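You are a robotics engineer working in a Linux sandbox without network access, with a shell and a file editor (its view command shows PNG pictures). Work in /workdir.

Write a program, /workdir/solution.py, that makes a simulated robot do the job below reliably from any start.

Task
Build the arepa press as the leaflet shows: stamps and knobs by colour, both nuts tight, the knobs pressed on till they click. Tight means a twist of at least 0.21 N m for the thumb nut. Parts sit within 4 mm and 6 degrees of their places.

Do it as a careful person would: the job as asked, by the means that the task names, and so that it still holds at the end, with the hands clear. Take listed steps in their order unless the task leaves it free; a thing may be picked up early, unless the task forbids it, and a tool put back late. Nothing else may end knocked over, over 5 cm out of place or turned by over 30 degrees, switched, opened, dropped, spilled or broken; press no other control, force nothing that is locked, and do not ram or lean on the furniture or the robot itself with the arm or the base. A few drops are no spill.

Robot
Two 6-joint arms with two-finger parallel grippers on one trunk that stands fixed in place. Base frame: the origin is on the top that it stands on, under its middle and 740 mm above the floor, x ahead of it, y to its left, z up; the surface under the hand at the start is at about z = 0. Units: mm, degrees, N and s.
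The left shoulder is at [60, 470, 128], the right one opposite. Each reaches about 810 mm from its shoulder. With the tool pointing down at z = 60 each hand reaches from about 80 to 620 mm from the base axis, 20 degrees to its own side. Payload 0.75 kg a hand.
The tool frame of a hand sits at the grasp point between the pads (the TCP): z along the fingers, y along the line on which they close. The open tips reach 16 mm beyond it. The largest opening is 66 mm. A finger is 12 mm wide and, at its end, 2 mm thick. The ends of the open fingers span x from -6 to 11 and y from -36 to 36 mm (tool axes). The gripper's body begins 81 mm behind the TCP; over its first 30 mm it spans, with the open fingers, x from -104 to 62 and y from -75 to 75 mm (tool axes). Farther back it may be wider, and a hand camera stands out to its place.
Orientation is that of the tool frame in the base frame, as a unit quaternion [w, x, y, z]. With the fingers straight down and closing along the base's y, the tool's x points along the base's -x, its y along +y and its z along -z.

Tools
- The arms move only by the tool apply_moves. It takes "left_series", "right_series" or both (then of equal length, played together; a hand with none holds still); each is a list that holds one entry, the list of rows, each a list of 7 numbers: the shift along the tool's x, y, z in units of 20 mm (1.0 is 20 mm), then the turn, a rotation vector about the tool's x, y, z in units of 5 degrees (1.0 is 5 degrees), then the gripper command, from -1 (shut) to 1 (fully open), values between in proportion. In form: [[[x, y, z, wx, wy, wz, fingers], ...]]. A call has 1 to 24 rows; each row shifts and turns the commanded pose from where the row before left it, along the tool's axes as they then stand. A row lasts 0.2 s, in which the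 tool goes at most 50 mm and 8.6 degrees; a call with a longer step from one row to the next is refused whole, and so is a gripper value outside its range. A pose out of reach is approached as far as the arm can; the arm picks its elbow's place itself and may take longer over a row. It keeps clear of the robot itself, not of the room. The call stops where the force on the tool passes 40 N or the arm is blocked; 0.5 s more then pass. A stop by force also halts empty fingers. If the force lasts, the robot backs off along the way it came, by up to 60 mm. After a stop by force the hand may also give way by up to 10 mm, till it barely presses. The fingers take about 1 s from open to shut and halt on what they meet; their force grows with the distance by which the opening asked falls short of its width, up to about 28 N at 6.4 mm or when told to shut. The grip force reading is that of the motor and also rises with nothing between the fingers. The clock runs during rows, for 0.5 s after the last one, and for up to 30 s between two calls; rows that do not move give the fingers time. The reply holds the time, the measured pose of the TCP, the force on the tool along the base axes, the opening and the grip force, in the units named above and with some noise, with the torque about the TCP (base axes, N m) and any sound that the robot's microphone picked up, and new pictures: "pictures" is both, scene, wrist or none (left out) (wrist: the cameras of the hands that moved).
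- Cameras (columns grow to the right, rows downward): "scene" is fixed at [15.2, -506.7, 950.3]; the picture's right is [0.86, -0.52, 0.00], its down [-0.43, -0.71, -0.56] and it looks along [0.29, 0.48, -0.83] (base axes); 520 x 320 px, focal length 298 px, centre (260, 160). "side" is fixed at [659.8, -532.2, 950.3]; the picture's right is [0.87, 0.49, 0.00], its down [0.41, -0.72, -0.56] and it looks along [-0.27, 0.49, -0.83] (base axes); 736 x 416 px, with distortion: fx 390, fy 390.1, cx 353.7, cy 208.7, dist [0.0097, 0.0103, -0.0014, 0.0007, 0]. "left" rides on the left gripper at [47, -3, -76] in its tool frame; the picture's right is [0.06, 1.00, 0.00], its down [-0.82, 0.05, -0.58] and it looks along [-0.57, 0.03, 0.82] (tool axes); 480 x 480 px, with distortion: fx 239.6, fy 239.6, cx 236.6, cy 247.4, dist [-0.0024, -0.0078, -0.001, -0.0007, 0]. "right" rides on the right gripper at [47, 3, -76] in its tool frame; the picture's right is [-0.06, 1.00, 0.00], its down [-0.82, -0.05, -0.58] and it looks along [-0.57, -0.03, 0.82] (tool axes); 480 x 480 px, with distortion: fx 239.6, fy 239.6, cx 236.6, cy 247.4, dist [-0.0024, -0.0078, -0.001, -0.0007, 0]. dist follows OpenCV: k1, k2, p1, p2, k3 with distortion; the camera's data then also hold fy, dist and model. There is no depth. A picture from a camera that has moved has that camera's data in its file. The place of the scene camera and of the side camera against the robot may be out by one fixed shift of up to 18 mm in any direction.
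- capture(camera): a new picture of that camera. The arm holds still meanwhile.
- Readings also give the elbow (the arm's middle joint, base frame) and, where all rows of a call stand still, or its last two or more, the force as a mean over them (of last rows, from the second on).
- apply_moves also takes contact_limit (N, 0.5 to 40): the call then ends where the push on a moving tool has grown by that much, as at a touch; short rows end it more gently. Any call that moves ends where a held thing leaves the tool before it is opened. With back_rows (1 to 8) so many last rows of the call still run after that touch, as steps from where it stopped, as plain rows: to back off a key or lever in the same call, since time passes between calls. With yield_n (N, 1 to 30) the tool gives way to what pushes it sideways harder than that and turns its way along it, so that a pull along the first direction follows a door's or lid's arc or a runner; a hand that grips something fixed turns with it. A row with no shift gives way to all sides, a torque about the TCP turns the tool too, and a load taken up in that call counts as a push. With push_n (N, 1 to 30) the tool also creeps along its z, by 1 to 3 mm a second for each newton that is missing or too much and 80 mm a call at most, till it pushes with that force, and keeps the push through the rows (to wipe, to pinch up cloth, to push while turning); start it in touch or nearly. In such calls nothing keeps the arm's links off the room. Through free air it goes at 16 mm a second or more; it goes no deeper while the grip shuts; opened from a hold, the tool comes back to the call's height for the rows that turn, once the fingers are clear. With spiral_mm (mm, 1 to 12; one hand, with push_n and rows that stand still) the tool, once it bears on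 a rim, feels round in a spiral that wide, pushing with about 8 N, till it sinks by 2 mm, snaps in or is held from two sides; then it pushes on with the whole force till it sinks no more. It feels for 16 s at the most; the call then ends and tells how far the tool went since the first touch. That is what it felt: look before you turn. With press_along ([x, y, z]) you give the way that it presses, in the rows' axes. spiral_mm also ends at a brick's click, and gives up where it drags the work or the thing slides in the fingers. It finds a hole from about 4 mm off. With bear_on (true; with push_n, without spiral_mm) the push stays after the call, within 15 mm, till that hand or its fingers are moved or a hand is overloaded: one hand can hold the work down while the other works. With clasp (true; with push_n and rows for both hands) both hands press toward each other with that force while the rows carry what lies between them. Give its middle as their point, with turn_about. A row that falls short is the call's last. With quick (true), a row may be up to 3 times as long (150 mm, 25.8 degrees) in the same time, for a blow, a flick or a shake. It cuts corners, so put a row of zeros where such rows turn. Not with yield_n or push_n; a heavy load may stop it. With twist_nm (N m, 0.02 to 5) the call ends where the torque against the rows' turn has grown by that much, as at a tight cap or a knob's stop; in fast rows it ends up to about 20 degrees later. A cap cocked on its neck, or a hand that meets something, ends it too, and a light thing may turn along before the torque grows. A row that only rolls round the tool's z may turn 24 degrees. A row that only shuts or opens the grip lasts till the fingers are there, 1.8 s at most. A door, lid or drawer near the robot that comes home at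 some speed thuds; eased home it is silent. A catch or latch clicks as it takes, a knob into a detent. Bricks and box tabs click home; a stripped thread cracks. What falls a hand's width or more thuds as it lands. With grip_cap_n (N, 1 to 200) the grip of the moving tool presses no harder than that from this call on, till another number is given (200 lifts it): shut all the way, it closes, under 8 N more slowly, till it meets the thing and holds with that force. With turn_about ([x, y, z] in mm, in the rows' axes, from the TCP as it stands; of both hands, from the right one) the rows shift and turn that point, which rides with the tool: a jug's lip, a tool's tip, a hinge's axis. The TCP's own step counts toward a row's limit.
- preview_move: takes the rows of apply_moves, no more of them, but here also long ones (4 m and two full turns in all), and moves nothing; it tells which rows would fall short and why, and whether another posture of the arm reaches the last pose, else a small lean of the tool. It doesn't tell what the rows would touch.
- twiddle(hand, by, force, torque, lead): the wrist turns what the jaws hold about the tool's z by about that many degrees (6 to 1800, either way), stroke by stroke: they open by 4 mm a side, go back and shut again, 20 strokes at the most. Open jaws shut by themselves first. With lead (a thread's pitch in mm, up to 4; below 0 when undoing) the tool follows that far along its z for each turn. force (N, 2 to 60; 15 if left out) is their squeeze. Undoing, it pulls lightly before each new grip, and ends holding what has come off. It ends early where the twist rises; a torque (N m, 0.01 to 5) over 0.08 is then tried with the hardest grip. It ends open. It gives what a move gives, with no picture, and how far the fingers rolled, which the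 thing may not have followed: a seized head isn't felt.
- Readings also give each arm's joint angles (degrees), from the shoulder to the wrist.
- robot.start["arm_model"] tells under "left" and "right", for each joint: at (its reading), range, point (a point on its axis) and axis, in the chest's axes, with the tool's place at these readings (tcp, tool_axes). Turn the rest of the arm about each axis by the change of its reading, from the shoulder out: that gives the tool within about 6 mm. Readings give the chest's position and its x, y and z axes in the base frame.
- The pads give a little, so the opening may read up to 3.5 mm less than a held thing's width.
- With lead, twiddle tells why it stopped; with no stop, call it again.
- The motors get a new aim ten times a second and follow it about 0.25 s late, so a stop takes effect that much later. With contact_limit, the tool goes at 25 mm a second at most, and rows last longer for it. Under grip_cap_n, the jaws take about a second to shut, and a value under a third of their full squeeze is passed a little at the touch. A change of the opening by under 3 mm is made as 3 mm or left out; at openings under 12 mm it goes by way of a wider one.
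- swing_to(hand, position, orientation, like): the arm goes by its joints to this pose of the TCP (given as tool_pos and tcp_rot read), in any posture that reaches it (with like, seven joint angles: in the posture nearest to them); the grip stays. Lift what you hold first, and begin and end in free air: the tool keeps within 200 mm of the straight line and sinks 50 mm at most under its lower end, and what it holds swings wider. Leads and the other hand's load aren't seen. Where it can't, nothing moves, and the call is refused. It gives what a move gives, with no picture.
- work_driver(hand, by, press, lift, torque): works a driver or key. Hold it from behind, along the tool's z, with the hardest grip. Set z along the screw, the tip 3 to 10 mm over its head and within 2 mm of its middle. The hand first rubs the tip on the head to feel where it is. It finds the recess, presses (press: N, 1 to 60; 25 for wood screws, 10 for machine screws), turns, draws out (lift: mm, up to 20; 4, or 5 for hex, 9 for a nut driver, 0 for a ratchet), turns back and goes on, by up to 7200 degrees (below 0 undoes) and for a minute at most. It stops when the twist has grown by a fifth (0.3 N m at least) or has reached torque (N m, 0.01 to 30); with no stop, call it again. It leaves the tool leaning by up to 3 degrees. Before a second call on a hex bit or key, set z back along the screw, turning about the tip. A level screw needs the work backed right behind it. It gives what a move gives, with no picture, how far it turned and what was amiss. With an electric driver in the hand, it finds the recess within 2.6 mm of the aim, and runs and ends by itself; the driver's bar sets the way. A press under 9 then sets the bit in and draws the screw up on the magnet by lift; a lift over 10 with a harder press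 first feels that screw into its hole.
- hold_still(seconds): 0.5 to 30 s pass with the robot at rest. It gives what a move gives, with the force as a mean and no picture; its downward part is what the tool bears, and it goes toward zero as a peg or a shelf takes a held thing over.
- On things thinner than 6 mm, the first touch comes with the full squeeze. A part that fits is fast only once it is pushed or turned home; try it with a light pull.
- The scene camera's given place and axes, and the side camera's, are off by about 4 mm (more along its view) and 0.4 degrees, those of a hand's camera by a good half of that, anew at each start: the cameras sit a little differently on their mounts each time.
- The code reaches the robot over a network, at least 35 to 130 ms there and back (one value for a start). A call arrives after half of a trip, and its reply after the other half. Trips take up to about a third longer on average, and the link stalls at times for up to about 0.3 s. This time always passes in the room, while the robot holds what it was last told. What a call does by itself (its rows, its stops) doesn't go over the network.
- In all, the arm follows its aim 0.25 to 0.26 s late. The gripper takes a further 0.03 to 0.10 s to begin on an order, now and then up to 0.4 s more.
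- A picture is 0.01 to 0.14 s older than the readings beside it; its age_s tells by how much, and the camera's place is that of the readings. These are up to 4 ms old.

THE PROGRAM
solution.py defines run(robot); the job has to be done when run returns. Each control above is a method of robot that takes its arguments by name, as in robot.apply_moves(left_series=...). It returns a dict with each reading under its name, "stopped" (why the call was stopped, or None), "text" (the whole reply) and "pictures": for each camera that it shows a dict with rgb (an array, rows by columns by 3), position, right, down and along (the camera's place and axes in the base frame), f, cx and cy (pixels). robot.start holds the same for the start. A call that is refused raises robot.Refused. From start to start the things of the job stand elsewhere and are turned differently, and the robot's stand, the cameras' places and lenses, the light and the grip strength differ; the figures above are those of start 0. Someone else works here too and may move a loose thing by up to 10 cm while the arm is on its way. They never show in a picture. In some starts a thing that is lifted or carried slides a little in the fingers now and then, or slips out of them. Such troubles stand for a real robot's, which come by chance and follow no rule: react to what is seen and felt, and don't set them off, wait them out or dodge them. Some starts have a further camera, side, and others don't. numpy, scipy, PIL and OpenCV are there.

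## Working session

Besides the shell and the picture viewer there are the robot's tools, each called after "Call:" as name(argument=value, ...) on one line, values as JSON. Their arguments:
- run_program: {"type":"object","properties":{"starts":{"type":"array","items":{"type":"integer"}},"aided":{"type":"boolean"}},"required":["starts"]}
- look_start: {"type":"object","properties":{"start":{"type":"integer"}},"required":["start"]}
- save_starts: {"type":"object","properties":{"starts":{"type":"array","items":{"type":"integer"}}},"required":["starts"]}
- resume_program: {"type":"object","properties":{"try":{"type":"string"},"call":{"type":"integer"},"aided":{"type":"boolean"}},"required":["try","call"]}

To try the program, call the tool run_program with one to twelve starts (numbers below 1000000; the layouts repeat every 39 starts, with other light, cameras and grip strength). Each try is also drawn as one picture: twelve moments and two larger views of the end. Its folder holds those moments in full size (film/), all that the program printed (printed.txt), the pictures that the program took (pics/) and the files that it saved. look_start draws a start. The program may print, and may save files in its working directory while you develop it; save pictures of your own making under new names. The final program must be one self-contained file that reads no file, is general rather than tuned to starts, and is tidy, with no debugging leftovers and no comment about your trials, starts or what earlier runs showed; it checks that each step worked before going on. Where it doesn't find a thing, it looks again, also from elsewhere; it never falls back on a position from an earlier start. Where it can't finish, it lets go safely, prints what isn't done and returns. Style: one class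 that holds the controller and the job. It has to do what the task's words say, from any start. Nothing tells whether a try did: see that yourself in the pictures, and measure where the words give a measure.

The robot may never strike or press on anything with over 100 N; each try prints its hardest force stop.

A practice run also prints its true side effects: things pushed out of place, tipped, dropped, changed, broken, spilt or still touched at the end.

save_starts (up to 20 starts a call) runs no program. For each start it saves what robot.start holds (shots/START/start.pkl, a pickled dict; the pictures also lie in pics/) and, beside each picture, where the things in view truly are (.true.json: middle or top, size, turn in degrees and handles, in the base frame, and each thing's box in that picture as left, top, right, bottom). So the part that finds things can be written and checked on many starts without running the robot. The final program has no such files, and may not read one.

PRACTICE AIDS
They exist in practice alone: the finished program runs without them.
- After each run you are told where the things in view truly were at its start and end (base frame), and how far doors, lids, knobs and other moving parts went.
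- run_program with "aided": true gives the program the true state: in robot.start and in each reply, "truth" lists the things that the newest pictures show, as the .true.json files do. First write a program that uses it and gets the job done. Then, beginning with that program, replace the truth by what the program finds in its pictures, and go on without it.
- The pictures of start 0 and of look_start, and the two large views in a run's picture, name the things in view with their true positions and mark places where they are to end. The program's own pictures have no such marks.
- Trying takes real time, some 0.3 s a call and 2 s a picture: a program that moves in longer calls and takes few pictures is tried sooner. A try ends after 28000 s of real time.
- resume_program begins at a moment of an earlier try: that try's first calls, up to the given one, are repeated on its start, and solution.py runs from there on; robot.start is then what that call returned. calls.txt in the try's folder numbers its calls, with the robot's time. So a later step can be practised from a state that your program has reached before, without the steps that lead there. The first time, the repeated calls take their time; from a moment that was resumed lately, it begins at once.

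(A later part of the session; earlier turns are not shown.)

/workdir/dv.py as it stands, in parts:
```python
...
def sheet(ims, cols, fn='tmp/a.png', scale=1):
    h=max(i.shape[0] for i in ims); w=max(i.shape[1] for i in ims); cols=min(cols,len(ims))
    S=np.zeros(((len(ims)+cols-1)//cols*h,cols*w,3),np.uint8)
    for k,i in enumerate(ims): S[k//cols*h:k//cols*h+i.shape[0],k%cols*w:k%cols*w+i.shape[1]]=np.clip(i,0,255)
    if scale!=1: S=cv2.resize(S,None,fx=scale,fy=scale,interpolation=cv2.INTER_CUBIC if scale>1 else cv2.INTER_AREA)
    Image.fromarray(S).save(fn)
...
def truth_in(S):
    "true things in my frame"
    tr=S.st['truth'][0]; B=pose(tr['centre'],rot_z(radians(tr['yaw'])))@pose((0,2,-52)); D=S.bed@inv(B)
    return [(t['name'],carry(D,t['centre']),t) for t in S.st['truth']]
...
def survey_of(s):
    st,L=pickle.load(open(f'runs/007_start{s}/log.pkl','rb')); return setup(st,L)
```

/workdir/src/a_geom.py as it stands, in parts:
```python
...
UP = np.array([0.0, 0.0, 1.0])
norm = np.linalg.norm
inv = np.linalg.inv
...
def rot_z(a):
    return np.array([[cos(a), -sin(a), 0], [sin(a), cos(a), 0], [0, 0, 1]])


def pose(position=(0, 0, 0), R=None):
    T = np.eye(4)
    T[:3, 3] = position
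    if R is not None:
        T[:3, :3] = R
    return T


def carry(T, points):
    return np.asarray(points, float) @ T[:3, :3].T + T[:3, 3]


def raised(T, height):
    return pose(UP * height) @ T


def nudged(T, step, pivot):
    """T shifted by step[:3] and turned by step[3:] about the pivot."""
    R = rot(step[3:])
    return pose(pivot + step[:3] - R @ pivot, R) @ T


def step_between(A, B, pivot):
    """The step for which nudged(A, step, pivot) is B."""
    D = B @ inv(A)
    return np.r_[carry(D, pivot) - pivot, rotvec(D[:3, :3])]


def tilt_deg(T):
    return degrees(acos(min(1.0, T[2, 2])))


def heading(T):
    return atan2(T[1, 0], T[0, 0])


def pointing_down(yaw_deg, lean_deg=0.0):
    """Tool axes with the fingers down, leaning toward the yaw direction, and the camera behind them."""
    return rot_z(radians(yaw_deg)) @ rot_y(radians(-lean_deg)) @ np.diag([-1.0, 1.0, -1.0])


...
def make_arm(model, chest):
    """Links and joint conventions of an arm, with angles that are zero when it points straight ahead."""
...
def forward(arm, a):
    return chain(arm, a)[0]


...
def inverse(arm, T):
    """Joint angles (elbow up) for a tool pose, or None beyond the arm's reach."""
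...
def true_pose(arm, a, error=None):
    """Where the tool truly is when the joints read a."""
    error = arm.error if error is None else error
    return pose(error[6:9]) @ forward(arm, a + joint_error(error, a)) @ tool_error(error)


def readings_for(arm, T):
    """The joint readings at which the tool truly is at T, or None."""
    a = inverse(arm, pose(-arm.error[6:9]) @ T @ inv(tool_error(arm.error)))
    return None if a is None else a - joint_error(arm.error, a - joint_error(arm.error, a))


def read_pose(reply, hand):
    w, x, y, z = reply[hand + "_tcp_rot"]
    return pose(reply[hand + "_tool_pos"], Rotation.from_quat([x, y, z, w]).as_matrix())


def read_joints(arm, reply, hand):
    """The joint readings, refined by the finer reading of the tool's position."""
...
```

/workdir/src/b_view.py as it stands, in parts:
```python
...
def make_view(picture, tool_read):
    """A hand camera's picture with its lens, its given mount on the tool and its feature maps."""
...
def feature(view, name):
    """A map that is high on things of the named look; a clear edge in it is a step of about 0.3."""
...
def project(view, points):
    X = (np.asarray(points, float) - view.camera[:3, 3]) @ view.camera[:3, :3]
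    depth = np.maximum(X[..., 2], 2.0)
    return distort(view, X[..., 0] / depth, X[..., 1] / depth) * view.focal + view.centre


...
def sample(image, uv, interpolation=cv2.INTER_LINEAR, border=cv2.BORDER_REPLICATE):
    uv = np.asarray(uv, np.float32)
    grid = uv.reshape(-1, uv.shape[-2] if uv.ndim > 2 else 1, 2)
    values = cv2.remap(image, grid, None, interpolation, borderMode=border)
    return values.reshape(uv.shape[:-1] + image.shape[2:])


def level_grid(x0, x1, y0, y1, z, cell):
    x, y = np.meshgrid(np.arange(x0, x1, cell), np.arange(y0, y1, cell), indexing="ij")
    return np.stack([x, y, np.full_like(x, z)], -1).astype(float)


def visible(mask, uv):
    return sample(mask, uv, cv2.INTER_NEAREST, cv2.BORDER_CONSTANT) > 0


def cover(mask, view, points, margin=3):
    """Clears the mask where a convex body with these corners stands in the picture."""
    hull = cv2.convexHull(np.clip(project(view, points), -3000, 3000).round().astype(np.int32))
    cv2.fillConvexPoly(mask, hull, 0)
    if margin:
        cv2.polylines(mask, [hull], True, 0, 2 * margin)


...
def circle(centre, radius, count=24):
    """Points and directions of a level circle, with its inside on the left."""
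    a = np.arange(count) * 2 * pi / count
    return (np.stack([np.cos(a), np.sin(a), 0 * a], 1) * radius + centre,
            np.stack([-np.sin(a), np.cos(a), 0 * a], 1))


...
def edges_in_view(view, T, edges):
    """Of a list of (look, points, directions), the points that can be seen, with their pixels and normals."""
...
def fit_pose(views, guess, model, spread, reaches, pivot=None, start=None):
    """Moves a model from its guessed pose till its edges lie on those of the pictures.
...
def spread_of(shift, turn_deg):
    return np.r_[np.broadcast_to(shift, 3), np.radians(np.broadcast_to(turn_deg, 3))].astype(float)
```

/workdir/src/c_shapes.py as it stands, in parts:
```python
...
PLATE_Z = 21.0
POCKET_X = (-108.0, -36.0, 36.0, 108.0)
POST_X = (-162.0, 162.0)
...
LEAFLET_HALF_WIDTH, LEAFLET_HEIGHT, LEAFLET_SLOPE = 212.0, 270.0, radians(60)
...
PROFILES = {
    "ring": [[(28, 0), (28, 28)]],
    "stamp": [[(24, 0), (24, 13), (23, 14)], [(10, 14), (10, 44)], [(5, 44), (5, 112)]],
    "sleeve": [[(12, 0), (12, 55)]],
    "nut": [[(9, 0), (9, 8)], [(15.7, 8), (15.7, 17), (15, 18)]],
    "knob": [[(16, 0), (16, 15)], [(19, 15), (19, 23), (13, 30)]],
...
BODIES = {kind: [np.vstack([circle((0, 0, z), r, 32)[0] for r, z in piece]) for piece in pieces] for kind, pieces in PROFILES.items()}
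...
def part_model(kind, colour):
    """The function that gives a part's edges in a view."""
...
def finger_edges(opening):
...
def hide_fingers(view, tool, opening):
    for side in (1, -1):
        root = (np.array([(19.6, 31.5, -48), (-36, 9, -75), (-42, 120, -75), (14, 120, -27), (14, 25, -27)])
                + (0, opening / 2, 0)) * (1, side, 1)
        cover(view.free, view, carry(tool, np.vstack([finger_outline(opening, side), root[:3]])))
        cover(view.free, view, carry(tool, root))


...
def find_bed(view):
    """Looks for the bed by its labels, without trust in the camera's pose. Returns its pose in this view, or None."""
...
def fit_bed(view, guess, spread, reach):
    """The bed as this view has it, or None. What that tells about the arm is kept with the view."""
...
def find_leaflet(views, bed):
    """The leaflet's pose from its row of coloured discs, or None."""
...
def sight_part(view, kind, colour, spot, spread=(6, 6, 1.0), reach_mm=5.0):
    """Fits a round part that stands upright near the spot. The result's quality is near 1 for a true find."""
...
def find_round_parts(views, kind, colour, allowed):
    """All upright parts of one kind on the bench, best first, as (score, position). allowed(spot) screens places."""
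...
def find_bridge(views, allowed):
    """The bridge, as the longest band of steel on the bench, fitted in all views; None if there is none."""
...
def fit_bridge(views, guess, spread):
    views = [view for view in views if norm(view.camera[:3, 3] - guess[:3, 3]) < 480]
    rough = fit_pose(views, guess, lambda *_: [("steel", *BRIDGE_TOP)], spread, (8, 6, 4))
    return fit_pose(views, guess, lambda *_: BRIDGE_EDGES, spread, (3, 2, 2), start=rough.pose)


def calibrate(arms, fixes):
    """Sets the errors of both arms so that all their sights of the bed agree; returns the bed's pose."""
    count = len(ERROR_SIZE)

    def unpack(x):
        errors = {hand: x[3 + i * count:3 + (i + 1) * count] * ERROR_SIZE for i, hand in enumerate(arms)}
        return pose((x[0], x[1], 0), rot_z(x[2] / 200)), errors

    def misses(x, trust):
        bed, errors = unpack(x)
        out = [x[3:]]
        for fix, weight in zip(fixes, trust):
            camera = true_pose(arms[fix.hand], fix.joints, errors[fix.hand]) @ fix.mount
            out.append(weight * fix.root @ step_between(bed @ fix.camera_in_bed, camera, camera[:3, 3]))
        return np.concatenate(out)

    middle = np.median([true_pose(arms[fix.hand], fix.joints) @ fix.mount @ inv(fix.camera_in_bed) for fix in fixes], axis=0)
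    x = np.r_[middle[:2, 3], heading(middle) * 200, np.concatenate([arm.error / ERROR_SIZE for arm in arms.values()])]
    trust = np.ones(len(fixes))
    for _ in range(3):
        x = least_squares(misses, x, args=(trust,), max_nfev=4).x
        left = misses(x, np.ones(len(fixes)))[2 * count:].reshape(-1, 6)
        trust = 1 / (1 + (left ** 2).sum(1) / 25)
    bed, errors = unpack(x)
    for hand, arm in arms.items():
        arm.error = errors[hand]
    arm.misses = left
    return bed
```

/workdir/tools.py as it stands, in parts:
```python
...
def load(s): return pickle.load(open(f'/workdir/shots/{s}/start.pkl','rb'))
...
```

```bash
cd /workdir; cat > c18.py <<'E'
from dv import *
import json
for s,k in((3,'ring'),(5,'sleeve'),(11,'ring')):
    S=survey_of(s)
    for n,p,t in truth_in(S):
        if k in n:
            W=[(i,int(norm(v.camera[:3,3]-p)),round(float(visible(v.free,project(v,p*(1,1,0)+circle((0,0,28),28)[0])).mean()),1)) for i,v in enumerate(S.V)]
            print(s,n,t['centre'],[w for w in W if w[2]>.3 and w[1]<520])
P=[]
for s in range(39):
    T=json.load(open(f'shots/{s}/pics/000_scene.true.json'))['things']
    P+=[t['centre'][:2] for t in T if not any(k in t['name'] for k in('bed','bridge'))]
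P=np.array(P); im=np.full((400,700,3),255,np.uint8)
# coverage of the survey
S=survey_of(0); G=level_grid(-50,750,-700,700,28,2.); c=sum(visible(v.free,project(v,G))*(norm(G-v.camera[:3,3],axis=-1)<450) for v in S.V)
im[...,0]=np.clip(255-c*50,0,255); im[...,2]=im[...,0]
for x,y in P: cv2.circle(im,(int((y+700)/2),int((x+50)/2)),2,(255,0,0),-1)
sheet([im[::-1,::-1]],1,scale=1.4)
E
python c18.py
```

```text
3 mould ring [295.0, -426.0, 14.0] [(0, 409, 0.6), (1, 363, 1.0)]
3 mould ring [6.0, 153.0, 14.0] []
3 mould ring [515.0, -403.0, 14.0] [(1, 427, 1.0), (2, 332, 1.0), (3, 276, 0.4), (4, 347, 0.7)]
3 mould ring [407.0, 99.0, 14.0] [(5, 364, 1.0), (6, 385, 1.0), (7, 377, 1.0), (8, 476, 1.0), (10, 424, 1.0), (11, 377, 0.4), (13, 328, 1.0), (14, 283, 1.0), (15, 298, 1.0), (16, 344, 1.0), (17, 427, 1.0)]
5 spacer sleeve [485.0, 304.0, 28.0] [(9, 484, 1.0), (10, 381, 1.0), (11, 302, 1.0), (13, 294, 1.0), (14, 346, 0.8)]
5 spacer sleeve [301.0, -509.0, 28.0] [(1, 380, 1.0)]
11 mould ring [158.0, -213.0, 14.0] [(0, 355, 1.0), (8, 329, 1.0)]
11 mould ring [145.0, -103.0, 14.0] [(0, 393, 1.0), (6, 299, 0.5), (8, 306, 1.0), (15, 389, 0.5), (17, 377, 0.6)]
11 mould ring [440.0, -580.0, 14.0] [(1, 468, 0.5), (2, 403, 0.7)]
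11 mould ring [143.0, 124.0, 14.0] [(8, 377, 1.0), (9, 392, 1.0), (17, 316, 1.0)]
```

View /workdir/tmp/a.png

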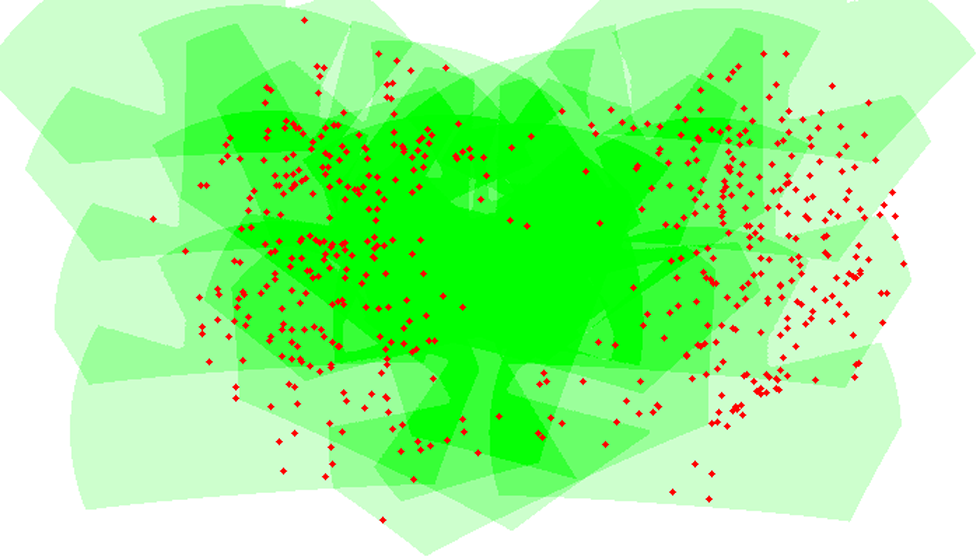

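```bash
cd /workdir; python -c "
import pickle,numpy as np
for s in (0,5,17):
    st=pickle.load(open(f'shots/{s}/start.pkl','rb')); print({k:v for k,v in st.items() if 'chest' in k}, list(st))
exec(open('src/a_geom.py').read())
A=make_arm(st['arm_model']['left'],np.array([0,0,128.])); print(np.degrees(A.low).round(),np.degrees(A.high).round())
A=make_arm(st['arm_model']['right'],np.array([0,0,128.])); print(np.degrees(A.low).round(),np.degrees(A.high).round())
"; head -5 runs/007_start0/calls.txt; ls runs/007_start0/pics | head -5
cat > src/d_plan.py <<'E'

# ---------------------------------------------------------------- room to move

PINCH = np.array([2.5, 0.0, 8.0])  # the middle of the pads, in the tool frame
TRAVEL_Z = 178.0  # hands and loads travel above this height
ROBOT_COLUMNS = [(-20.0, 0.0, 62.0, 2000.0), (60.0, 470.0, 80.0, 190.0), (60.0, -470.0, 80.0, 190.0)]

# Per kind of part: the height of the grip on it, its width there, how wide the fingers open for it,
# and the heights over the bench at which its foot meets its place and comes to rest.
HANDLING = {
    "ring": SimpleNamespace(grip_z=20.0, width=56.0, opening=66.0, entry=PLATE_Z, seat=17.0),
    "stamp": SimpleNamespace(grip_z=84.0, width=10.0, opening=36.0, entry=45.0, seat=17.0),
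    "sleeve": SimpleNamespace(grip_z=42.0, width=24.0, opening=44.0, entry=104.0, seat=PLATE_Z),
    "bridge": SimpleNamespace(grip_z=11.0, width=34.0, opening=52.0, entry=129.0, seat=76.0),
    "nut": SimpleNamespace(grip_z=14.0, width=31.0, opening=50.0, entry=104.0, seat=88.0),
    "knob": SimpleNamespace(grip_z=20.0, width=38.0, opening=56.0, entry=129.0, seat=116.0),
}


def box_skin(x0, x1, y0, y1, z0, z1, spacing=13.0):
    """Points on the faces of a box."""
    axes = [np.linspace(a, b, 2 + int((b - a) / spacing)) for a, b in ((x0, x1), (y0, y1), (z0, z1))]
    points = np.array(list(itertools.product(*axes)))
    return points[((points == points.min(0)) | (points == points.max(0))).any(1)]


HAND_BODY = np.vstack([box_skin(-30, 30, -75, 75, -120, -81), box_skin(30, 62, -24, 24, -98, -75),
                       box_skin(-104, -30, -48, 48, -130, -100, 16)] + [circle((0, 0, z), 45, 12)[0] for z in (-160, -190, -220)])
FINGER = np.vstack([box_skin(x0, x1, 0, thickness, z, z, 9) for z, x0, x1, thickness in (
    (17, -3, 8, 2), (5, -7, 10, 7), (-8, -12, 13, 13), (-20, -17, 16, 19), (-32, -21, 20, 27), (-44, -25, 25, 36),
    (-56, -28, 28, 42), (-68, -28, 28, 42))])


def hand_points(opening):
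    finger = FINGER + (0, opening / 2, 0)
    return np.vstack([finger, finger * (1, -1, 1), HAND_BODY])


def part_points(kind):
    return box_skin(-180, 180, -17, 17, 0, 12, 20) if kind == "bridge" else np.vstack(BODIES[kind])[::4]


def make_room(bed, leaflet, parts, floor=0.0):
    """What stands higher than the floor, as upright cylinders (x, y, radius, top) and boxes (frame, half size, top)."""
    cylinders, boxes = list(ROBOT_COLUMNS), []
    if bed is not None:
        cylinders += [(*carry(bed, (x, 0, 0))[:2], 4.0, 104.0) for x in POST_X]
        boxes.append((inv(bed @ pose((0, -2, 0))), (182, 54), PLATE_Z))
    for part in parts:
        if part.kind == "bridge":
            level = pose(part.pose[:3, 3], rot_z(heading(part.pose)))
            boxes.append((inv(level), (180, 18), carry(part.pose, BODIES["bridge"][0])[:, 2].max()))
        else:
            cylinders += [(*part.pose[:2, 3], max(r for r, _ in piece), part.pose[2, 3] + piece[-1][1]) for piece in PROFILES[part.kind]]
    return SimpleNamespace(cylinders=np.array([c for c in cylinders if c[3] > floor + 2]), boxes=[b for b in boxes if b[2] > floor + 2],
                           leaflet=None if leaflet is None else inv(leaflet))


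def clearance(room, points):
    """Each point's distance from the nearest thing in the room."""
    x, y, radius, top = room.cylinders.T
    aside = np.hypot(points[:, :1] - x, points[:, 1:2] - y) - radius
    gaps = [np.hypot(np.maximum(aside, 0), np.maximum(points[:, 2:] - top, 0)).min(1)]
    for frame, half, top in room.boxes:
        aside = np.maximum(abs(carry(frame, points)[:, :2]) - half, 0)
        gaps.append(np.hypot(norm(aside, axis=1), np.maximum(points[:, 2] - top, 0)))
    if room.leaflet is not None:
        x, y, z = carry(room.leaflet, points).T
        off_face = np.maximum(z * cos(LEAFLET_SLOPE) - y * sin(LEAFLET_SLOPE), z - LEAFLET_HEIGHT)
        gaps.append(np.hypot(np.maximum(off_face, 0), np.maximum(abs(x) - LEAFLET_HALF_WIDTH, 0)))
    return np.min(gaps, axis=0)


def reach_cost(arm, a):
    """Zero for an easy posture, growing toward full stretch, infinite beyond what the arm does well."""
    if a is None or a[2] < radians(17) or a[4] < radians(12) or (a < arm.low + 0.07).any() or (a > arm.high - 0.07).any():
        return np.inf
    return (max(0.0, 50 - degrees(a[2])) / 12) ** 2


def higher(arm, a):
    """The posture some 18 mm above a: straight up, or by the shoulder where the arm would stretch too far."""
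    tool = forward(arm, a)
    straight = inverse(arm, raised(tool, 18))
    if straight is not None and straight[2] > radians(38):
        return straight
    return a - np.eye(6)[1] * 18 / norm(tool[:2, 3] - arm.shoulder[:2])


def climb(arm, a, points, room=None):
    """Postures from a upward, till the points (tool frame) are at travelling height and clear of the room."""
    path = [a]
    while len(path) < 16:
        world = carry(true_pose(arm, path[-1]), points)
        if world[:, 2].min() >= TRAVEL_Z and (room is None or clearance(room, world).min() > 20):
            break
        path.append(higher(arm, path[-1]))
    return path


def straight(arm, start, end, spacing=10.0):
    """Postures along a straight line between two tool poses, without the first; those out of reach are left out."""
    step = step_between(start, end, start[:3, 3])
    count = max(1, int(np.ceil(norm(step[:3]) / spacing)))
    path = [readings_for(arm, nudged(start, step * i / count, start[:3, 3])) for i in range(1, count + 1)]
    return [a for a in path if a is not None and a[2] > radians(9)]


def azimuth_deg(arm, point):
    return degrees(atan2(point[1] - arm.shoulder[1], point[0] - arm.shoulder[0]))


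def grip_pose(kind, part_pose, yaw_deg, lean_deg):
    """The tool's pose when it holds the part; the yaw counts from the part's own x axis."""
    R = pointing_down(yaw_deg, lean_deg)
    return part_pose @ pose(UP * HANDLING[kind].grip_z - R @ PINCH, R)


def backed_off(tool, distance=62.0):
    return tool @ pose((0, 0, -distance))


def best_grip(arm, room, kind, part_pose, lean_deg, rise, bound=np.inf):
    """The cheapest way to come at a part, or its place, with this lean: (cost, yaw). The part must rise straight by rise."""
    ahead = azimuth_deg(arm, part_pose[:3, 3]) - degrees(heading(part_pose))
    yaws = [0.0, 180.0, -180.0, 360.0] if kind == "bridge" else [ahead + turn for turn in range(-105, 106, 15)]
    options = []
    for yaw in yaws:
        tool = grip_pose(kind, part_pose, yaw, lean_deg)
        stops = [readings_for(arm, T) for T in (tool, raised(tool, rise / 2), raised(tool, rise), backed_off(tool, 30), backed_off(tool))]
        cost = max(reach_cost(arm, a) for a in stops) + ((yaw - ahead) / 70) ** 2
        options.append((cost, yaw, stops))
    best, points = (bound, None), hand_points(HANDLING[kind].opening)
    for cost, yaw, stops in sorted(options, key=lambda option: option[0]):
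        if cost >= best[0]:
            break
        stops += climb(arm, stops[2], points)[2::2] + climb(arm, stops[4], points)[2::2]
        gaps = np.min([clearance(room, carry(true_pose(arm, a), points)) for a in stops], axis=0)
        gap = min(gaps[:2 * len(FINGER)].min() + 4, gaps[2 * len(FINGER):].min())
        cost += np.inf if gap < 7 else (max(0.0, 20 - gap) / 5) ** 2
        if cost < best[0]:
            best = (cost, yaw)
    return best if best[1] is not None else (np.inf, None)


def viewpoint(arm, target, turn_deg=0.0, height=205.0, least_lean=0):
    """A posture, with the fingers at this height, from which the camera sees the target well; or None."""
    yaw = azimuth_deg(arm, target) + turn_deg
    for lean in range(least_lean, 46, 5):
        R, gaze = pointing_down(yaw, lean), pointing_down(yaw, lean + 9)[:, 2]
        camera = R @ (47, 0, -76)
        a = readings_for(arm, pose(target + gaze * (height + camera[2] - target[2]) / gaze[2] - camera, R))
        if reach_cost(arm, a) < 2:
            return a
    return None

E
cat > src/e_move.py <<'E'

# ---------------------------------------------------------------- the controller and the job

HANDS = ("right", "left")
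SIDE = {"left": 1, "right": -1}
FRICTION_LAG = np.radians([0.08, 0.70, 0.33, 0.28, 0.27, 0.15])  # how far each joint stops short of its aim
SHOULDER = np.eye(6)[1]

# Poses of the left tool as (x, y, z, yaw, lean); the right hand mirrors them.
PARKED = (290, 470, 270, -10, 0)
SURVEY = [(300, 500, 270, 0, 0), (440, 510, 250, 0, 10), (540, 400, 235, 0, 25), (460, 300, 250, 0, 10), (330, 280, 280, 0, 0),
          (170, 320, 290, 0, -5), (70, 215, 280, -70, -5), (160, 100, 260, -30, 0), (290, 70, 240, 10, 15)]
# Views for the left hand as (x and y on the bed, turn, height, least lean).
BED_VIEWS = [(-20, -15, 50, 215, 10), (-20, -15, -35, 235, 0), (-60, -15, 10, 200, 25), (-100, 130, 30, 215, 10), (30, 150, 30, 230, 20)]


class PressBuilder:
    """Moves the two arms, keeps a map of the bench, and builds the press."""

    def __init__(self, robot):
        self.robot, self.reply = robot, robot.start
        chest = np.round(robot.start["chest position"])
        self.arms = {hand: make_arm(robot.start["arm_model"][hand], chest) for hand in HANDS}
        self.lag = {hand: np.zeros(6) for hand in HANDS}
        self.fingers = {hand: 1.0 for hand in HANDS}
        self.camera_shift = {hand: np.eye(4) for hand in HANDS}
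        self.bed = self.leaflet = self.held = self.busy_hand = None
        self.parts, self.fixes = [], []

    # ------------------------------------------------------------ moving

    def joints(self, hand):
        return read_joints(self.arms[hand], self.reply, hand)

    def tool(self, hand):
        return true_pose(self.arms[hand], self.joints(hand))

    def opening(self, hand):
        return self.reply[hand + "_opening"]

    def play(self, hand, steps, **options):
        """Sends steps of the commanded pose (tool axes); returns why the robot stopped early, or None."""
        rows = [[*map(float, np.r_[step[:3] / 20, np.degrees(step[3:]) / 5]), self.fingers[hand]] for step in steps]
        for first in range(0, len(rows), 24):
            self.reply = self.robot.apply_moves(**{hand + "_series": [rows[first:first + 24]]}, **{"pictures": "none", **options})
            if self.reply["stopped"]:
                self.lag[hand] = np.zeros(6)
                return self.reply["stopped"]
        return None

    def drive(self, hand, path, pace=36.0, **options):
        """Takes the joints through these readings, aiming past each by what friction holds back."""
        arm, at, lag = self.arms[hand], self.joints(hand), self.lag[hand]
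        aim, leg, steps = at + lag, np.zeros(6), []
        for goal in path:
            move = np.where(abs(goal - at) > radians(0.04), goal - at, 0.0)
            leg = np.where(move * leg < 0, move, leg + move)
            lag = np.where(move != 0, np.sign(move) * FRICTION_LAG, lag)
            steps += self.steps_between(arm, aim, goal + lag, pace)
            at, aim = goal, goal + lag
        stopped = self.play(hand, steps + [np.zeros(6)], **options)
        if not stopped:
            stuck_lag = np.clip(aim - self.joints(hand), -4 * FRICTION_LAG, 4 * FRICTION_LAG)
            self.lag[hand] = np.where(abs(leg) > radians(0.6), lag, stuck_lag)
        return stopped

    @staticmethod
    def steps_between(arm, start, end, pace):
        for count in itertools.count(1):
            poses = [forward(arm, start + (end - start) * i / count) for i in range(count + 1)]
            steps = [step_between(np.eye(4), inv(A) @ B, np.zeros(3)) for A, B in zip(poses, poses[1:])]
            if all(norm(step[:3]) <= pace and norm(step[3:]) <= radians(7.5) for step in steps):
                return steps

    def glide(self, hand, tool, spacing=20.0, **options):
        """Moves the tool straight to a pose."""
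        return self.drive(hand, straight(self.arms[hand], self.tool(hand), tool, spacing), **options)

    def room(self, without=None, floor=0.0):
        return make_room(self.bed, self.leaflet, [part for part in self.parts if part not in (without, self.held)], floor)

    def travel(self, hand, goal):
        """Goes up, across and down to a posture. The other hand is parked first."""
        if self.busy_hand not in (None, hand):
            self.park(self.busy_hand)
        self.busy_hand = hand
        arm, room, points = self.arms[hand], self.room(), hand_points(self.opening(hand))
        if self.held:
            points = np.vstack([points, carry(self.held.in_hand, part_points(self.held.kind))])
        up, down = climb(arm, self.joints(hand), points), climb(arm, goal, points)[::-1]
        count = len(self.steps_between(arm, up[-1], down[0], 32.0))
        across = [climb(arm, up[-1] + (down[0] - up[-1]) * i / count, points, room)[-1] for i in range(count + 1)]
        stopped = self.drive(hand, up[2::2] + up[-1:] + across + down[:1] + down[2:-1:2] + [goal])
        if stopped:
            raise RuntimeError(f"the {hand} hand was stopped on its way: {stopped}")

    def posture(self, hand, x, y, z, yaw, lean):
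        return readings_for(self.arms[hand], pose((x, y * SIDE[hand], z), pointing_down(yaw * SIDE[hand], lean)))

    def park(self, hand):
        self.busy_hand = hand
        self.travel(hand, self.posture(hand, *PARKED))
        self.busy_hand = None

    def set_fingers(self, hand, opening):
        self.fingers[hand] = float(np.clip(opening / 33 - 1, -1, 1))
        self.play(hand, [np.zeros(6)] * 2)

    def line_up(self, hand, tool, gap, point, tolerance):
        """Comes to rest about gap mm above a pose, such that the shoulder alone takes a point of the tool there.

        Friction forbids small moves, so each try backs all joints off and brings them in again the same way.
        Returns by how much the point will miss sideways."""
        arm = self.arms[hand]
        there = readings_for(arm, tool)
        if there is None:
            raise RuntimeError("the place is out of reach")
        goal = there - SHOULDER * gap / norm(tool[:2, 3] - arm.shoulder[:2])
        below = readings_for(arm, raised(tool, -5))
        back = np.where(below < there, 1.0, -1.0) * np.radians([0.7, 2.0, 0.9, 1.0, 1.2, 1.0])
        for attempt in range(6):
            self.drive(hand, [goal + back, goal + back / 2, goal])
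            miss = carry(self.lowered(hand, point, carry(tool, point)[2])[1], point) - carry(tool, point)
            self.note("line_up", miss, np.degrees(self.joints(hand) - goal))
            if norm(miss) < tolerance * (1 + 0.15 * attempt):
                break
        return norm(miss)

    def lowered(self, hand, point, height):
        """The posture and tool pose at which the shoulder alone has brought a point of the tool to this height."""
        arm, a = self.arms[hand], self.joints(hand)
        for _ in range(3):
            at = carry(true_pose(arm, a), point)
            a = a + SHOULDER * (at[2] - height) / norm(at[:2] - arm.shoulder[:2])
        return a, true_pose(arm, a)

    # ------------------------------------------------------------ seeing

    def see(self, hand):
        self.play(hand, [np.zeros(6)], pictures="wrist")
        view = make_view(self.reply["pictures"][hand], read_pose(self.reply, hand))
        view.hand, view.joints, view.opening, view.fix = hand, self.joints(hand), self.opening(hand), None
        view.given_mount = view.mount
        self.situate(view)
        hide_fingers(view, view.tool, view.opening)
        return view

    def situate(self, view):
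        view.mount = self.camera_shift[view.hand] @ view.given_mount
        view.tool = true_pose(self.arms[view.hand], view.joints)
        view.camera = view.tool @ view.mount

    def look_at(self, hand, target, **manner):
        """A view of a point from travelling height, or None if this hand can't get one."""
        a = viewpoint(self.arms[hand], np.asarray(target, float), **manner)
        if a is None:
            return None
        self.travel(hand, a)
        return self.see(hand)

    def find_camera(self, hand, views):
        """Learns from the outline of the open fingers where the camera truly sits on the hand."""
        fits = []
        for view in views:
            bare = SimpleNamespace(**{**vars(view), "camera": view.given_mount, "free": np.ones_like(view.free)})
            fits.append(fit_pose([bare], np.eye(4), lambda *_: finger_edges(view.opening), spread_of(2.5, 0.01), (14, 9, 6, 4, 2)))
        best = sorted(fits, key=lambda fit: -fit.support)[:5]
        self.camera_shift[hand] = pose(-np.median([fit.pose[:3, 3] for fit in best], axis=0))
        for view in views:
            self.situate(view)

    def learn_from(self, views):
        """Calibrates the arms with all sights of the bed, these included."""
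        for second_pass in (False, True):
            fixes = self.fixes + [view.fix for view in views if view.fix]
            if fixes:
                self.bed = calibrate(self.arms, fixes)
            for view in views:
                self.situate(view)
                if not second_pass and not view.fix and any(fix.hand == view.hand for fix in fixes):
                    fit_bed(view, self.bed, spread_of(4, 1), 8)
        self.fixes = fixes

    def survey(self):
        """Looks over the whole bench with both hands and calibrates them on the bed. Returns the views."""
        all_views = []
        self.park("left")
        for hand in HANDS:
            views = []
            for place in SURVEY:
                self.travel(hand, self.posture(hand, *place))
                views.append(self.see(hand))
            self.find_camera(hand, views)
            beds = [bed for bed in map(find_bed, views) if bed is not None]
            rough = beds[-1] if beds else self.bed if self.bed is not None else pose((400, 0, 0), rot_z(-pi / 2))
            for x, y, turn, height, lean in BED_VIEWS:
                target = carry(rough, (x * SIDE[hand], y, 0)) * (1, 1, 0)
                view = self.look_at(hand, target, turn_deg=turn * SIDE[hand], height=height, least_lean=lean)
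                if view:
                    find_bed(view)
                    views.append(view)
            if sum(view.fix is not None for view in views) < 2:
                raise RuntimeError("the bed was not found")
            self.learn_from(views)
            all_views += views
        for view in all_views:
            self.situate(view)
        return all_views

    def on_open_bench(self, points):
        """Which of these points lie clear of the bed, the leaflet and the robot."""
        on_bed = carry(inv(self.bed), points)
        free = (abs(on_bed[..., 0]) > 188) | (abs(on_bed[..., 1] + 2) > 60)
        if self.leaflet is not None:
            on_leaflet = carry(inv(self.leaflet), points)
            free &= (abs(on_leaflet[..., 0]) > LEAFLET_HALF_WIDTH) | (on_leaflet[..., 1] < -5)
        for x, y, radius, _ in ROBOT_COLUMNS:
            free &= np.hypot(points[..., 0] - x, points[..., 1] - y) > radius + 10
        return free

    def take_stock(self, views):
        """Adds the parts that these views show to the map, as far as they are still missing from it."""
        if self.leaflet is None:
            self.leaflet = find_leaflet(views, self.bed)
        if not self.stock("bridge"):
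            fit = find_bridge(views, self.on_open_bench)
            if fit:
                self.parts.append(new_part("bridge", None, fit.pose))
        for kind, colour, needed in ([(kind, colour, 1) for kind in ("stamp", "knob") for colour in COLOURS]
                                     + [("ring", None, 4), ("sleeve", None, 2), ("nut", None, 2)]):
            for score, spot in find_round_parts(views, kind, colour, self.is_vacant) if len(self.stock(kind, colour)) < needed else []:
                if score > LEAST_SCORE[kind] and len(self.stock(kind, colour)) < needed and self.is_vacant(spot):
                    self.parts.append(new_part(kind, colour, pose(spot)))

    def stock(self, kind, colour=None):
        return [part for part in self.parts if (part.kind, part.colour) == (kind, colour)]

    def is_vacant(self, spot, without=None):
        """Whether a part not yet on the map could stand at this spot."""
        return bool(self.on_open_bench(spot)) and clearance(self.room(without), spot[None])[0] > 6

E
cat >> src/c_shapes.py <<'E'

LEAST_SCORE = {"ring": 0.6, "stamp": 0.25, "knob": 0.25, "sleeve": 0.25, "nut": 0.3}
PART_NUMBERS = itertools.count()


def new_part(kind, colour, where):
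    """A part on the map. Its slot is the x of its place on the bed, once it is fitted there."""
    return SimpleNamespace(number=next(PART_NUMBERS), kind=kind, colour=colour, pose=where, slot=None, in_hand=None)

E
```

```text
{'chest position': [-0.1, -0.0, 128.0], 'chest axes': [[1.0, 0.0004, 0.0], [-0.0004, 1.0, 0.0], [0.0, 0.0, 1.0]]} ['stopped', 'text', 'time_s', 'left_tool_pos', 'left_tcp_rot', 'left_contact_force', 'left_wrist_torque', 'left_opening', 'left_gripper_force', 'left_joint angles', 'left_elbow', 'right_tool_pos', 'right_tcp_rot', 'right_contact_force', 'right_wrist_torque', 'right_opening', 'right_gripper_force', 'right_joint angles', 'right_elbow', 'chest position', 'chest axes', 'pictures', 'arm_model']
{'chest position': [-0.0, 0.2, 128.2], 'chest axes': [[1.0, 0.0004, 0.0], [-0.0004, 1.0, 0.0], [0.0, 0.0, 1.0]]} ['stopped', 'text', 'time_s', 'left_tool_pos', 'left_tcp_rot', 'left_contact_force', 'left_wrist_torque', 'left_opening', 'left_gripper_force', 'left_joint angles', 'left_elbow', 'right_tool_pos', 'right_tcp_rot', 'right_contact_force', 'right_wrist_torque', 'right_opening', 'right_gripper_force', 'right_joint angles', 'right_elbow', 'chest position', 'chest axes', 'pictures', 'arm_model']
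{'chest position': [-0.2, 0.1, 128.0], 'chest axes': [[1.0, 0.0004, 0.0], [-0.0004, 1.0, 0.0], [0.0, 0.0, 1.0]]} ['stopped', 'text', 'time_s', 'left_tool_pos', 'left_tcp_rot', 'left_contact_force', 'left_wrist_torque', 'left_opening', 'left_gripper_force', 'left_joint angles', 'left_elbow', 'right_tool_pos', 'right_tcp_rot', 'right_contact_force', 'right_wrist_torque', 'right_opening', 'right_gripper_force', 'right_joint angles', 'right_elbow', 'chest position', 'chest axes', 'pictures', 'arm_model']
[-175. -183.   -9. -175. -105. -175.] [175.  -9. 167. 175. 126. 175.]
[-175. -183.   -9. -175. -105. -175.] [175.  -9. 167. 175. 126. 175.]
1 2.0 s apply_moves
2 5.8 s apply_moves
3 7.8 s apply_moves
4 9.7 s apply_moves
5 11.3 s apply_moves
000_left.json
000_left.png
000_right.json
000_right.png
000_scene.json
```

```bash
cd /workdir; python - <<'E'
p='src/e_move.py'; s=open(p).read()
s=s.replace("        return make_room(self.bed, self.leaflet, [part for part in self.parts if part not in (without, self.held)], floor)",
"        others = [part for part in self.parts if part is not without and part is not self.held]\n        return make_room(self.bed, self.leaflet, others, floor)")
s=s.replace("self.bed = self.leaflet = self.held = self.busy_hand = None","self.bed = self.leaflet = self.held = self.busy_hand = self.clutter = None")
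open(p,'w').write(s)
p='src/c_shapes.py'; s=open(p).read()
s=s.replace("PART_NUMBERS = itertools.count()\n","").replace("number=next(PART_NUMBERS), ","")
s=s.replace('''def calibrate(arms''','''def find_clutter(views):
    """Points of the middle of the bench at which all views see something other than its bare top."""
    grid = level_grid(60, 640, -330, 330, 6.0, 6.0).reshape(-1, 3)
    bare = np.zeros(len(grid), bool)
    for view in views:
        shade = feature(view, "hollow")
        sharp = cv2.dilate(np.hypot(*np.gradient(cv2.GaussianBlur(shade, (0, 0), 0.8))), np.ones((9, 9)))
        uv = project(view, grid)
        bare |= visible(view.free, uv) & (norm(grid - view.camera[:3, 3], axis=1) < 430) & (sample(sharp, uv) < 0.025)
    return grid[~bare]


def calibrate(arms''')
open(p,'w').write(s)
E
cat > src/f_job.py <<'E'
    # ------------------------------------------------------------ choosing grips

    def place_of(self, kind, slot):
        return self.bed @ pose((slot, 0, HANDLING[kind].seat))

    def grips(self, part, where, rise, floor):
        """For each hand and lean that can take or leave the part there: (cost, yaw)."""
        room = self.room(part, floor)
        options = {(hand, lean): best_grip(self.arms[hand], room, part.kind, where, lean, rise) for hand in HANDS for lean in LEANS}
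        return {key: option for key, option in options.items() if option[1] is not None}

    def plan(self, part, slot):
        """How to carry a part toward its place: straight there, or first to a spot from which that goes better."""
        manner, place = HANDLING[part.kind], self.place_of(part.kind, slot)
        takes = self.grips(part, part.pose, 15.0, part.pose[2, 3] if part.kind != "bridge" else 0.0)
        leaves = self.grips(part, place, manner.entry - manner.seat + 14, max(manner.seat, PLATE_Z))
        best = self.pair(part, takes, leaves, place)
        if takes and leaves and (best is None or best.cost > RELAY_COST):
            for spot in self.relay_spots(part, min(takes, key=takes.get)[0], min(leaves, key=leaves.get)[0]):
                at_spot = self.grips(part, spot, 15.0, 0.0)
                first, second = self.pair(part, takes, at_spot, spot), self.pair(part, at_spot, leaves, place)
                if first and second and (best is None or first.cost + second.cost + RELAY_COST < best.cost):
                    best = SimpleNamespace(**{**vars(first), "cost": first.cost + second.cost + RELAY_COST, "final": False})
        if best is None:
            raise RuntimeError(f"no way was found to carry the {part.kind}")
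        return best

    @staticmethod
    def pair(part, takes, leaves, where):
        plans = [SimpleNamespace(cost=takes[key][0] + leaves[key][0] + (key[1] / 16) ** 2, hand=key[0], lean=key[1],
                                 take_yaw=takes[key][1], leave_yaw=leaves[key][1], where=where, final=True)
                 for key in takes if key in leaves]
        return min(plans, key=lambda plan: plan.cost, default=None)

    def relay_spots(self, part, giver, taker):
        """A few bare spots, well apart, that both hands reach easily."""
        if part.kind == "bridge":
            return []
        spots = level_grid(110, 600, -280, 290, 0.0, 14.0).reshape(-1, 3)
        radius = max(r for piece in PROFILES[part.kind] for r, _ in piece)
        gaps = np.minimum(clearance(self.room(part), spots), [norm(self.clutter[:, :2] - spot[:2], axis=1).min() + 10 for spot in spots])
        far = np.max([norm(spots[:, :2] - self.arms[hand].shoulder[:2], axis=1) for hand in (giver, taker)], axis=0)
        costs = np.maximum(far, 470) + 1.5 * np.maximum(radius + 60 - gaps, 0)
        chosen = []
        for index in np.argsort(costs):
            if gaps[index] > radius + 20 and all(norm(spots[index] - other) > 60 for other in chosen):
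                chosen.append(spots[index])
        return [pose(spot) for spot in chosen[:4]]

    # ------------------------------------------------------------ taking and leaving

    def refind(self, part, view):
        """Updates a loose part from a view; False if the view doesn't show it near its last place."""
        if part.kind == "bridge":
            fit = fit_bridge([view], part.pose, spread_of((5, 5, 1.5), 1))
            if fit.support > 0.6:
                part.pose = fit.pose
            return fit.support > 0.6
        fit = sight_part(view, part.kind, part.colour, part.pose[:3, 3] * (1, 1, 0), (6, 6, 2))
        self.note("refind", fit.pose[:3, 3] - part.pose[:3, 3], fit.quality)
        if fit.quality > 0.6:
            part.pose = pose(fit.pose[:3, 3])
        return fit.quality > 0.6

    def search(self, part):
        """Finds a part that is not where it was: first close by, then over the whole bench."""
        self.parts = [other for other in self.parts if other is not part]
        last = part.pose[:3, 3] * (1, 1, 0)
        hand = min(HANDS, key=lambda hand: norm(last - self.arms[hand].shoulder))
        views, count = [], len(self.parts)
        for shift in ((0, 0), (-90, 0), (90, 0), (0, 90), (0, -90)):
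            view = self.look_at(hand, last + (*shift, 0), height=250.0)
            views += [view] if view else []
            self.take_stock(views)
            if len(self.parts) > count:
                return
        self.take_stock(self.survey())

    def take(self, part, plan):
        """Looks at the part from close by and lifts it. False if it isn't there or isn't held."""
        hand, arm, manner = plan.hand, self.arms[plan.hand], HANDLING[part.kind]
        self.fingers[hand] = manner.opening / 33 - 1
        self.travel(hand, readings_for(arm, backed_off(grip_pose(part.kind, part.pose, plan.take_yaw, plan.lean))))
        if not self.refind(part, self.see(hand)):
            self.search(part)
            return False
        grip = grip_pose(part.kind, part.pose, plan.take_yaw, plan.lean)
        self.glide(hand, backed_off(grip, 14))
        self.line_up(hand, grip, 2.0, PINCH, 1.5)
        self.note("before grip", step_between(grip, self.tool(hand), grip[:3, 3]) * [1, 1, 1, 57, 57, 57])
        self.set_fingers(hand, 0)
        tool = self.tool(hand)
        self.note("gripped", self.opening(hand), self.reply[hand + "_gripper_force"])
        part.in_hand = inv(tool) @ part.pose @ pose(R=rot_z(radians(plan.take_yaw)))
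        part.in_hand[1, 3] = -part.in_hand[1, 2] * manner.grip_z
        if abs(self.opening(hand) - manner.width + 1) < 4:
            self.held = part
            self.glide(hand, raised(tool, 20))
            return True
        self.let_go(hand, manner.opening)
        return False

    def let_go(self, hand, opening):
        self.held = None
        self.set_fingers(hand, opening)
        self.glide(hand, backed_off(self.tool(hand)))

    def local_bed(self, view):
        """The bed's pose as it lies in this view, which takes out what is left of the arm's error here."""
        clear = SimpleNamespace(**{**vars(view), "free": view.free.copy()})
        for part in self.parts:
            if part is self.held or part.slot is not None:
                where = view.tool @ part.in_hand if part is self.held else part.pose
                for body in BODIES[part.kind]:
                    cover(clear.free, view, carry(where, body), 5)
        bed = fit_bed(clear, self.bed, spread_of(2.5, 0.4), 7)
        self.note("bed", clear.bed_fit.count, clear.bed_fit.support, step_between(self.bed, clear.bed_fit.pose, view.tool[:3, 3]) * [1, 1, 1, 57, 57, 57])
        return self.bed if bed is None else bed

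    def check_hold(self, part, view):
        """Measures where the held part sits in the fingers."""
        nominal = view.tool @ part.in_hand
        bare = SimpleNamespace(**{**vars(view), "camera": inv(view.tool) @ view.camera})
        fit = fit_pose([bare], part.in_hand, part_model(part.kind, part.colour), spread_of((3, 0.7, 2), (0.7, 2.5, 0.3)), (12, 8, 5, 3, 2), PINCH)
        self.note("hold", fit.count, fit.support, step_between(part.in_hand, fit.pose, part.in_hand[:3, 3]) * [1, 1, 1, 57, 57, 57])
        self.show(view, part, view.tool @ fit.pose)
        if fit.support > 0.5:
            part.in_hand = fit.pose

    def insert(self, part, plan, slot):
        hand, arm, manner = plan.hand, self.arms[plan.hand], HANDLING[part.kind]

        def tool_at(bed, height):
            return bed @ pose((slot, 0, height), rot_z(radians(plan.leave_yaw))) @ inv(part.in_hand)

        self.travel(hand, readings_for(arm, tool_at(self.bed, manner.entry + 14)))
        view = self.see(hand)
        bed = self.local_bed(view)
        self.check_hold(part, view)
        foot = part.in_hand[:3, 3]
        self.line_up(hand, tool_at(bed, manner.entry), 5.0, foot, 0.6)
        self.note("lined", carry(inv(bed), carry(self.tool(hand), foot)) - (slot, 0, 0))
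        entered, tool = self.lowered(hand, foot, manner.entry - 6)
        self.drive(hand, [entered], pace=6.0)
        self.note("entered", carry(inv(bed), carry(self.tool(hand), foot)) - (slot, 0, 0), self.reply[hand + "_contact_force"])
        self.glide(hand, tool_at(bed, manner.seat - 4), pace=12.0)
        self.note("down", carry(inv(bed), carry(self.tool(hand), foot)) - (slot, 0, 0), self.reply[hand + "_contact_force"])
        self.let_go(hand, manner.opening)
        part.pose, part.slot = self.place_of(part.kind, slot), slot
        view = self.see(hand)
        bed = self.local_bed(view)
        fit = fit_pose([view], bed @ inv(self.bed) @ part.pose, part_model(part.kind, part.colour), spread_of(3, 2), (10, 6, 4, 3, 2))
        self.note("seated", fit.count, fit.support, carry(inv(bed), fit.pose[:3, 3]) - (slot, 0, 0), tilt_deg(inv(bed) @ fit.pose))
        self.show(view, part, fit.pose)

    def set_down(self, part, plan):
        hand, arm = plan.hand, self.arms[plan.hand]
        tool = plan.where @ pose(R=rot_z(radians(plan.leave_yaw))) @ inv(part.in_hand)
        self.travel(hand, readings_for(arm, raised(tool, 15)))
        self.glide(hand, raised(tool, -4), pace=8.0)
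        self.let_go(hand, HANDLING[part.kind].opening)
        part.pose = plan.where

    def fit_part(self, kind, colour, slot):
        for _ in range(6):
            loose = [part for part in self.stock(kind, colour) if part.slot is None]
            if not loose:
                raise RuntimeError(f"no {kind} was found")
            part = min(loose, key=lambda part: abs(carry(inv(self.bed), part.pose[:3, 3])[0] - 4 * slot))
            plan = self.plan(part, slot)
            self.note("PLAN", kind, colour, slot, part.pose[:3, 3], plan.hand, plan.lean, round(plan.cost, 1), plan.final)
            view = self.look_at(plan.hand, part.pose[:3, 3])
            if view and not self.refind(part, view):
                self.search(part)
            elif self.take(part, plan):
                if plan.final:
                    self.insert(part, plan, slot)
                    return
                self.set_down(part, plan)
        raise RuntimeError(f"the {kind} could not be fitted")

    def prepare(self):
        views = self.survey()
        self.take_stock(views)
        self.clutter = find_clutter(views)

    def build(self):
        self.prepare()
        for step in STEPS:
            self.fit_part(*step)


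LEANS = (0, 10, 20, 28, 35)
RELAY_COST = 4.0
STEPS = ([("ring", None, x) for x in POCKET_X] + [("stamp", colour, x) for colour, x in zip(COLOURS, POCKET_X)]
         + [("sleeve", None, x) for x in POST_X] + [("bridge", None, 0.0)] + [("nut", None, x) for x in POST_X]
         + [("knob", colour, x) for colour, x in zip(COLOURS, POCKET_X)])
E
cat > src/z_dev.py <<'E'

import pickle, os, traceback, time
from PIL import Image
np.set_printoptions(suppress=True,precision=1,linewidth=200)
class Proxy:
    def __init__(s,r): s.r=r; s.start=r.start; s.Refused=r.Refused; s.log=[]; s.n=0; s.truth={}
    def __getattr__(s,k):
        def f(**a):
            o=getattr(s.r,k)(**a); s.n+=1
            s.log.append((k,a,{x:y for x,y in o.items() if x!='pictures'}))
            if o.get('truth'): s.truth=o['truth']
            extra=[l for l in o['text'].split('\n') if any(w in l.lower() for w in('sound','reach','heard','click','thud'))]
            if o.get('stopped') or extra: print('   !!',s.n,k,o.get('stopped'),extra)
            return o
        return f
class Dev(PressBuilder):
    k=0
    def note(s,*a): print('  ',s.robot.n,*[round(float(x),2) if isinstance(x,(float,np.floating)) else x for x in a])
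    def show(s,view,part,T):
        im=cv2.resize(np.clip(view.rgb,0,255).astype(np.uint8),None,fx=1,fy=1)
        for look,p,uv,n in edges_in_view(view,T,part_model(part.kind,part.colour)(view,T)):
            for u in uv: cv2.circle(im,(int(round(u[0])),int(round(u[1]))),0,(255,0,255),-1)
        cv2.putText(im,f'{s.robot.n} {part.kind}',(3,14),0,.5,(255,0,0),1); Image.fromarray(im).save(f'v{s.robot.n:04d}.png')
        B=[t for t in s.robot.truth if 'bed' in t['name']]
        if B:
            B=pose(B[0]['centre'],rot_z(radians(B[0]['yaw'])))@pose((0,2,-52)); c=carry(inv(s.bed),T[:3,3])
            for t in s.robot.truth:
                p=carry(inv(B),t['centre'])
                if part.kind in t['name'] and norm((p-c)[:2])<30: print('      true',p[:2],t['foot_top_z'],t['tilt'],round(t['yaw']-degrees(heading(B))) if part.kind=='bridge' else '')
    def situate(s,v): super().situate(v)
    def see(s,hand):
        v=super().see(hand); v.n=s.robot.n; return v
    def save(s,i):
        d={k:v for k,v in vars(s).items() if k not in('robot','reply')}; d['step']=i; d['n']=s.robot.n
        pickle.dump(d,open(f'state{i:02d}.pkl','wb')); print('STATE',i,'call',s.robot.n,'t',s.reply['time_s'])
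def run(robot):
    P=Proxy(robot)
    try:
        if RESUME:
            d=pickle.load(open(RESUME,'rb')); b=Dev.__new__(Dev); b.robot=P; b.reply=robot.start; first=d.pop('step'); P.n=d.pop('n'); vars(b).update(d)
        else:
            b=Dev(P); b.prepare(); first=0
            print([(p.kind,p.colour,p.pose[:3,3].round()) for p in b.parts if VERBOSE],len(b.parts),b.leaflet is not None,len(b.fixes))
        for i in range(first,LAST):
            b.save(i); b.fit_part(*STEPS[i])
        b.save(LAST); AFTER(b)
    except Exception: traceback.print_exc(file=__import__('sys').stdout)
    pickle.dump((robot.start,P.log),open('log.pkl','wb'))
RESUME=None; LAST=17; VERBOSE=False
def AFTER(b): pass
E
cat > mk <<'E'
#!/bin/bash
cd /workdir; cat src/[a-f]_*.py src/z_dev.py > solution.py; printf '%s\n' "$@" >> solution.py; python -m py_compile solution.py
E
chmod +x mk; ./mk "LAST=4"
```

```text
(no output)
```

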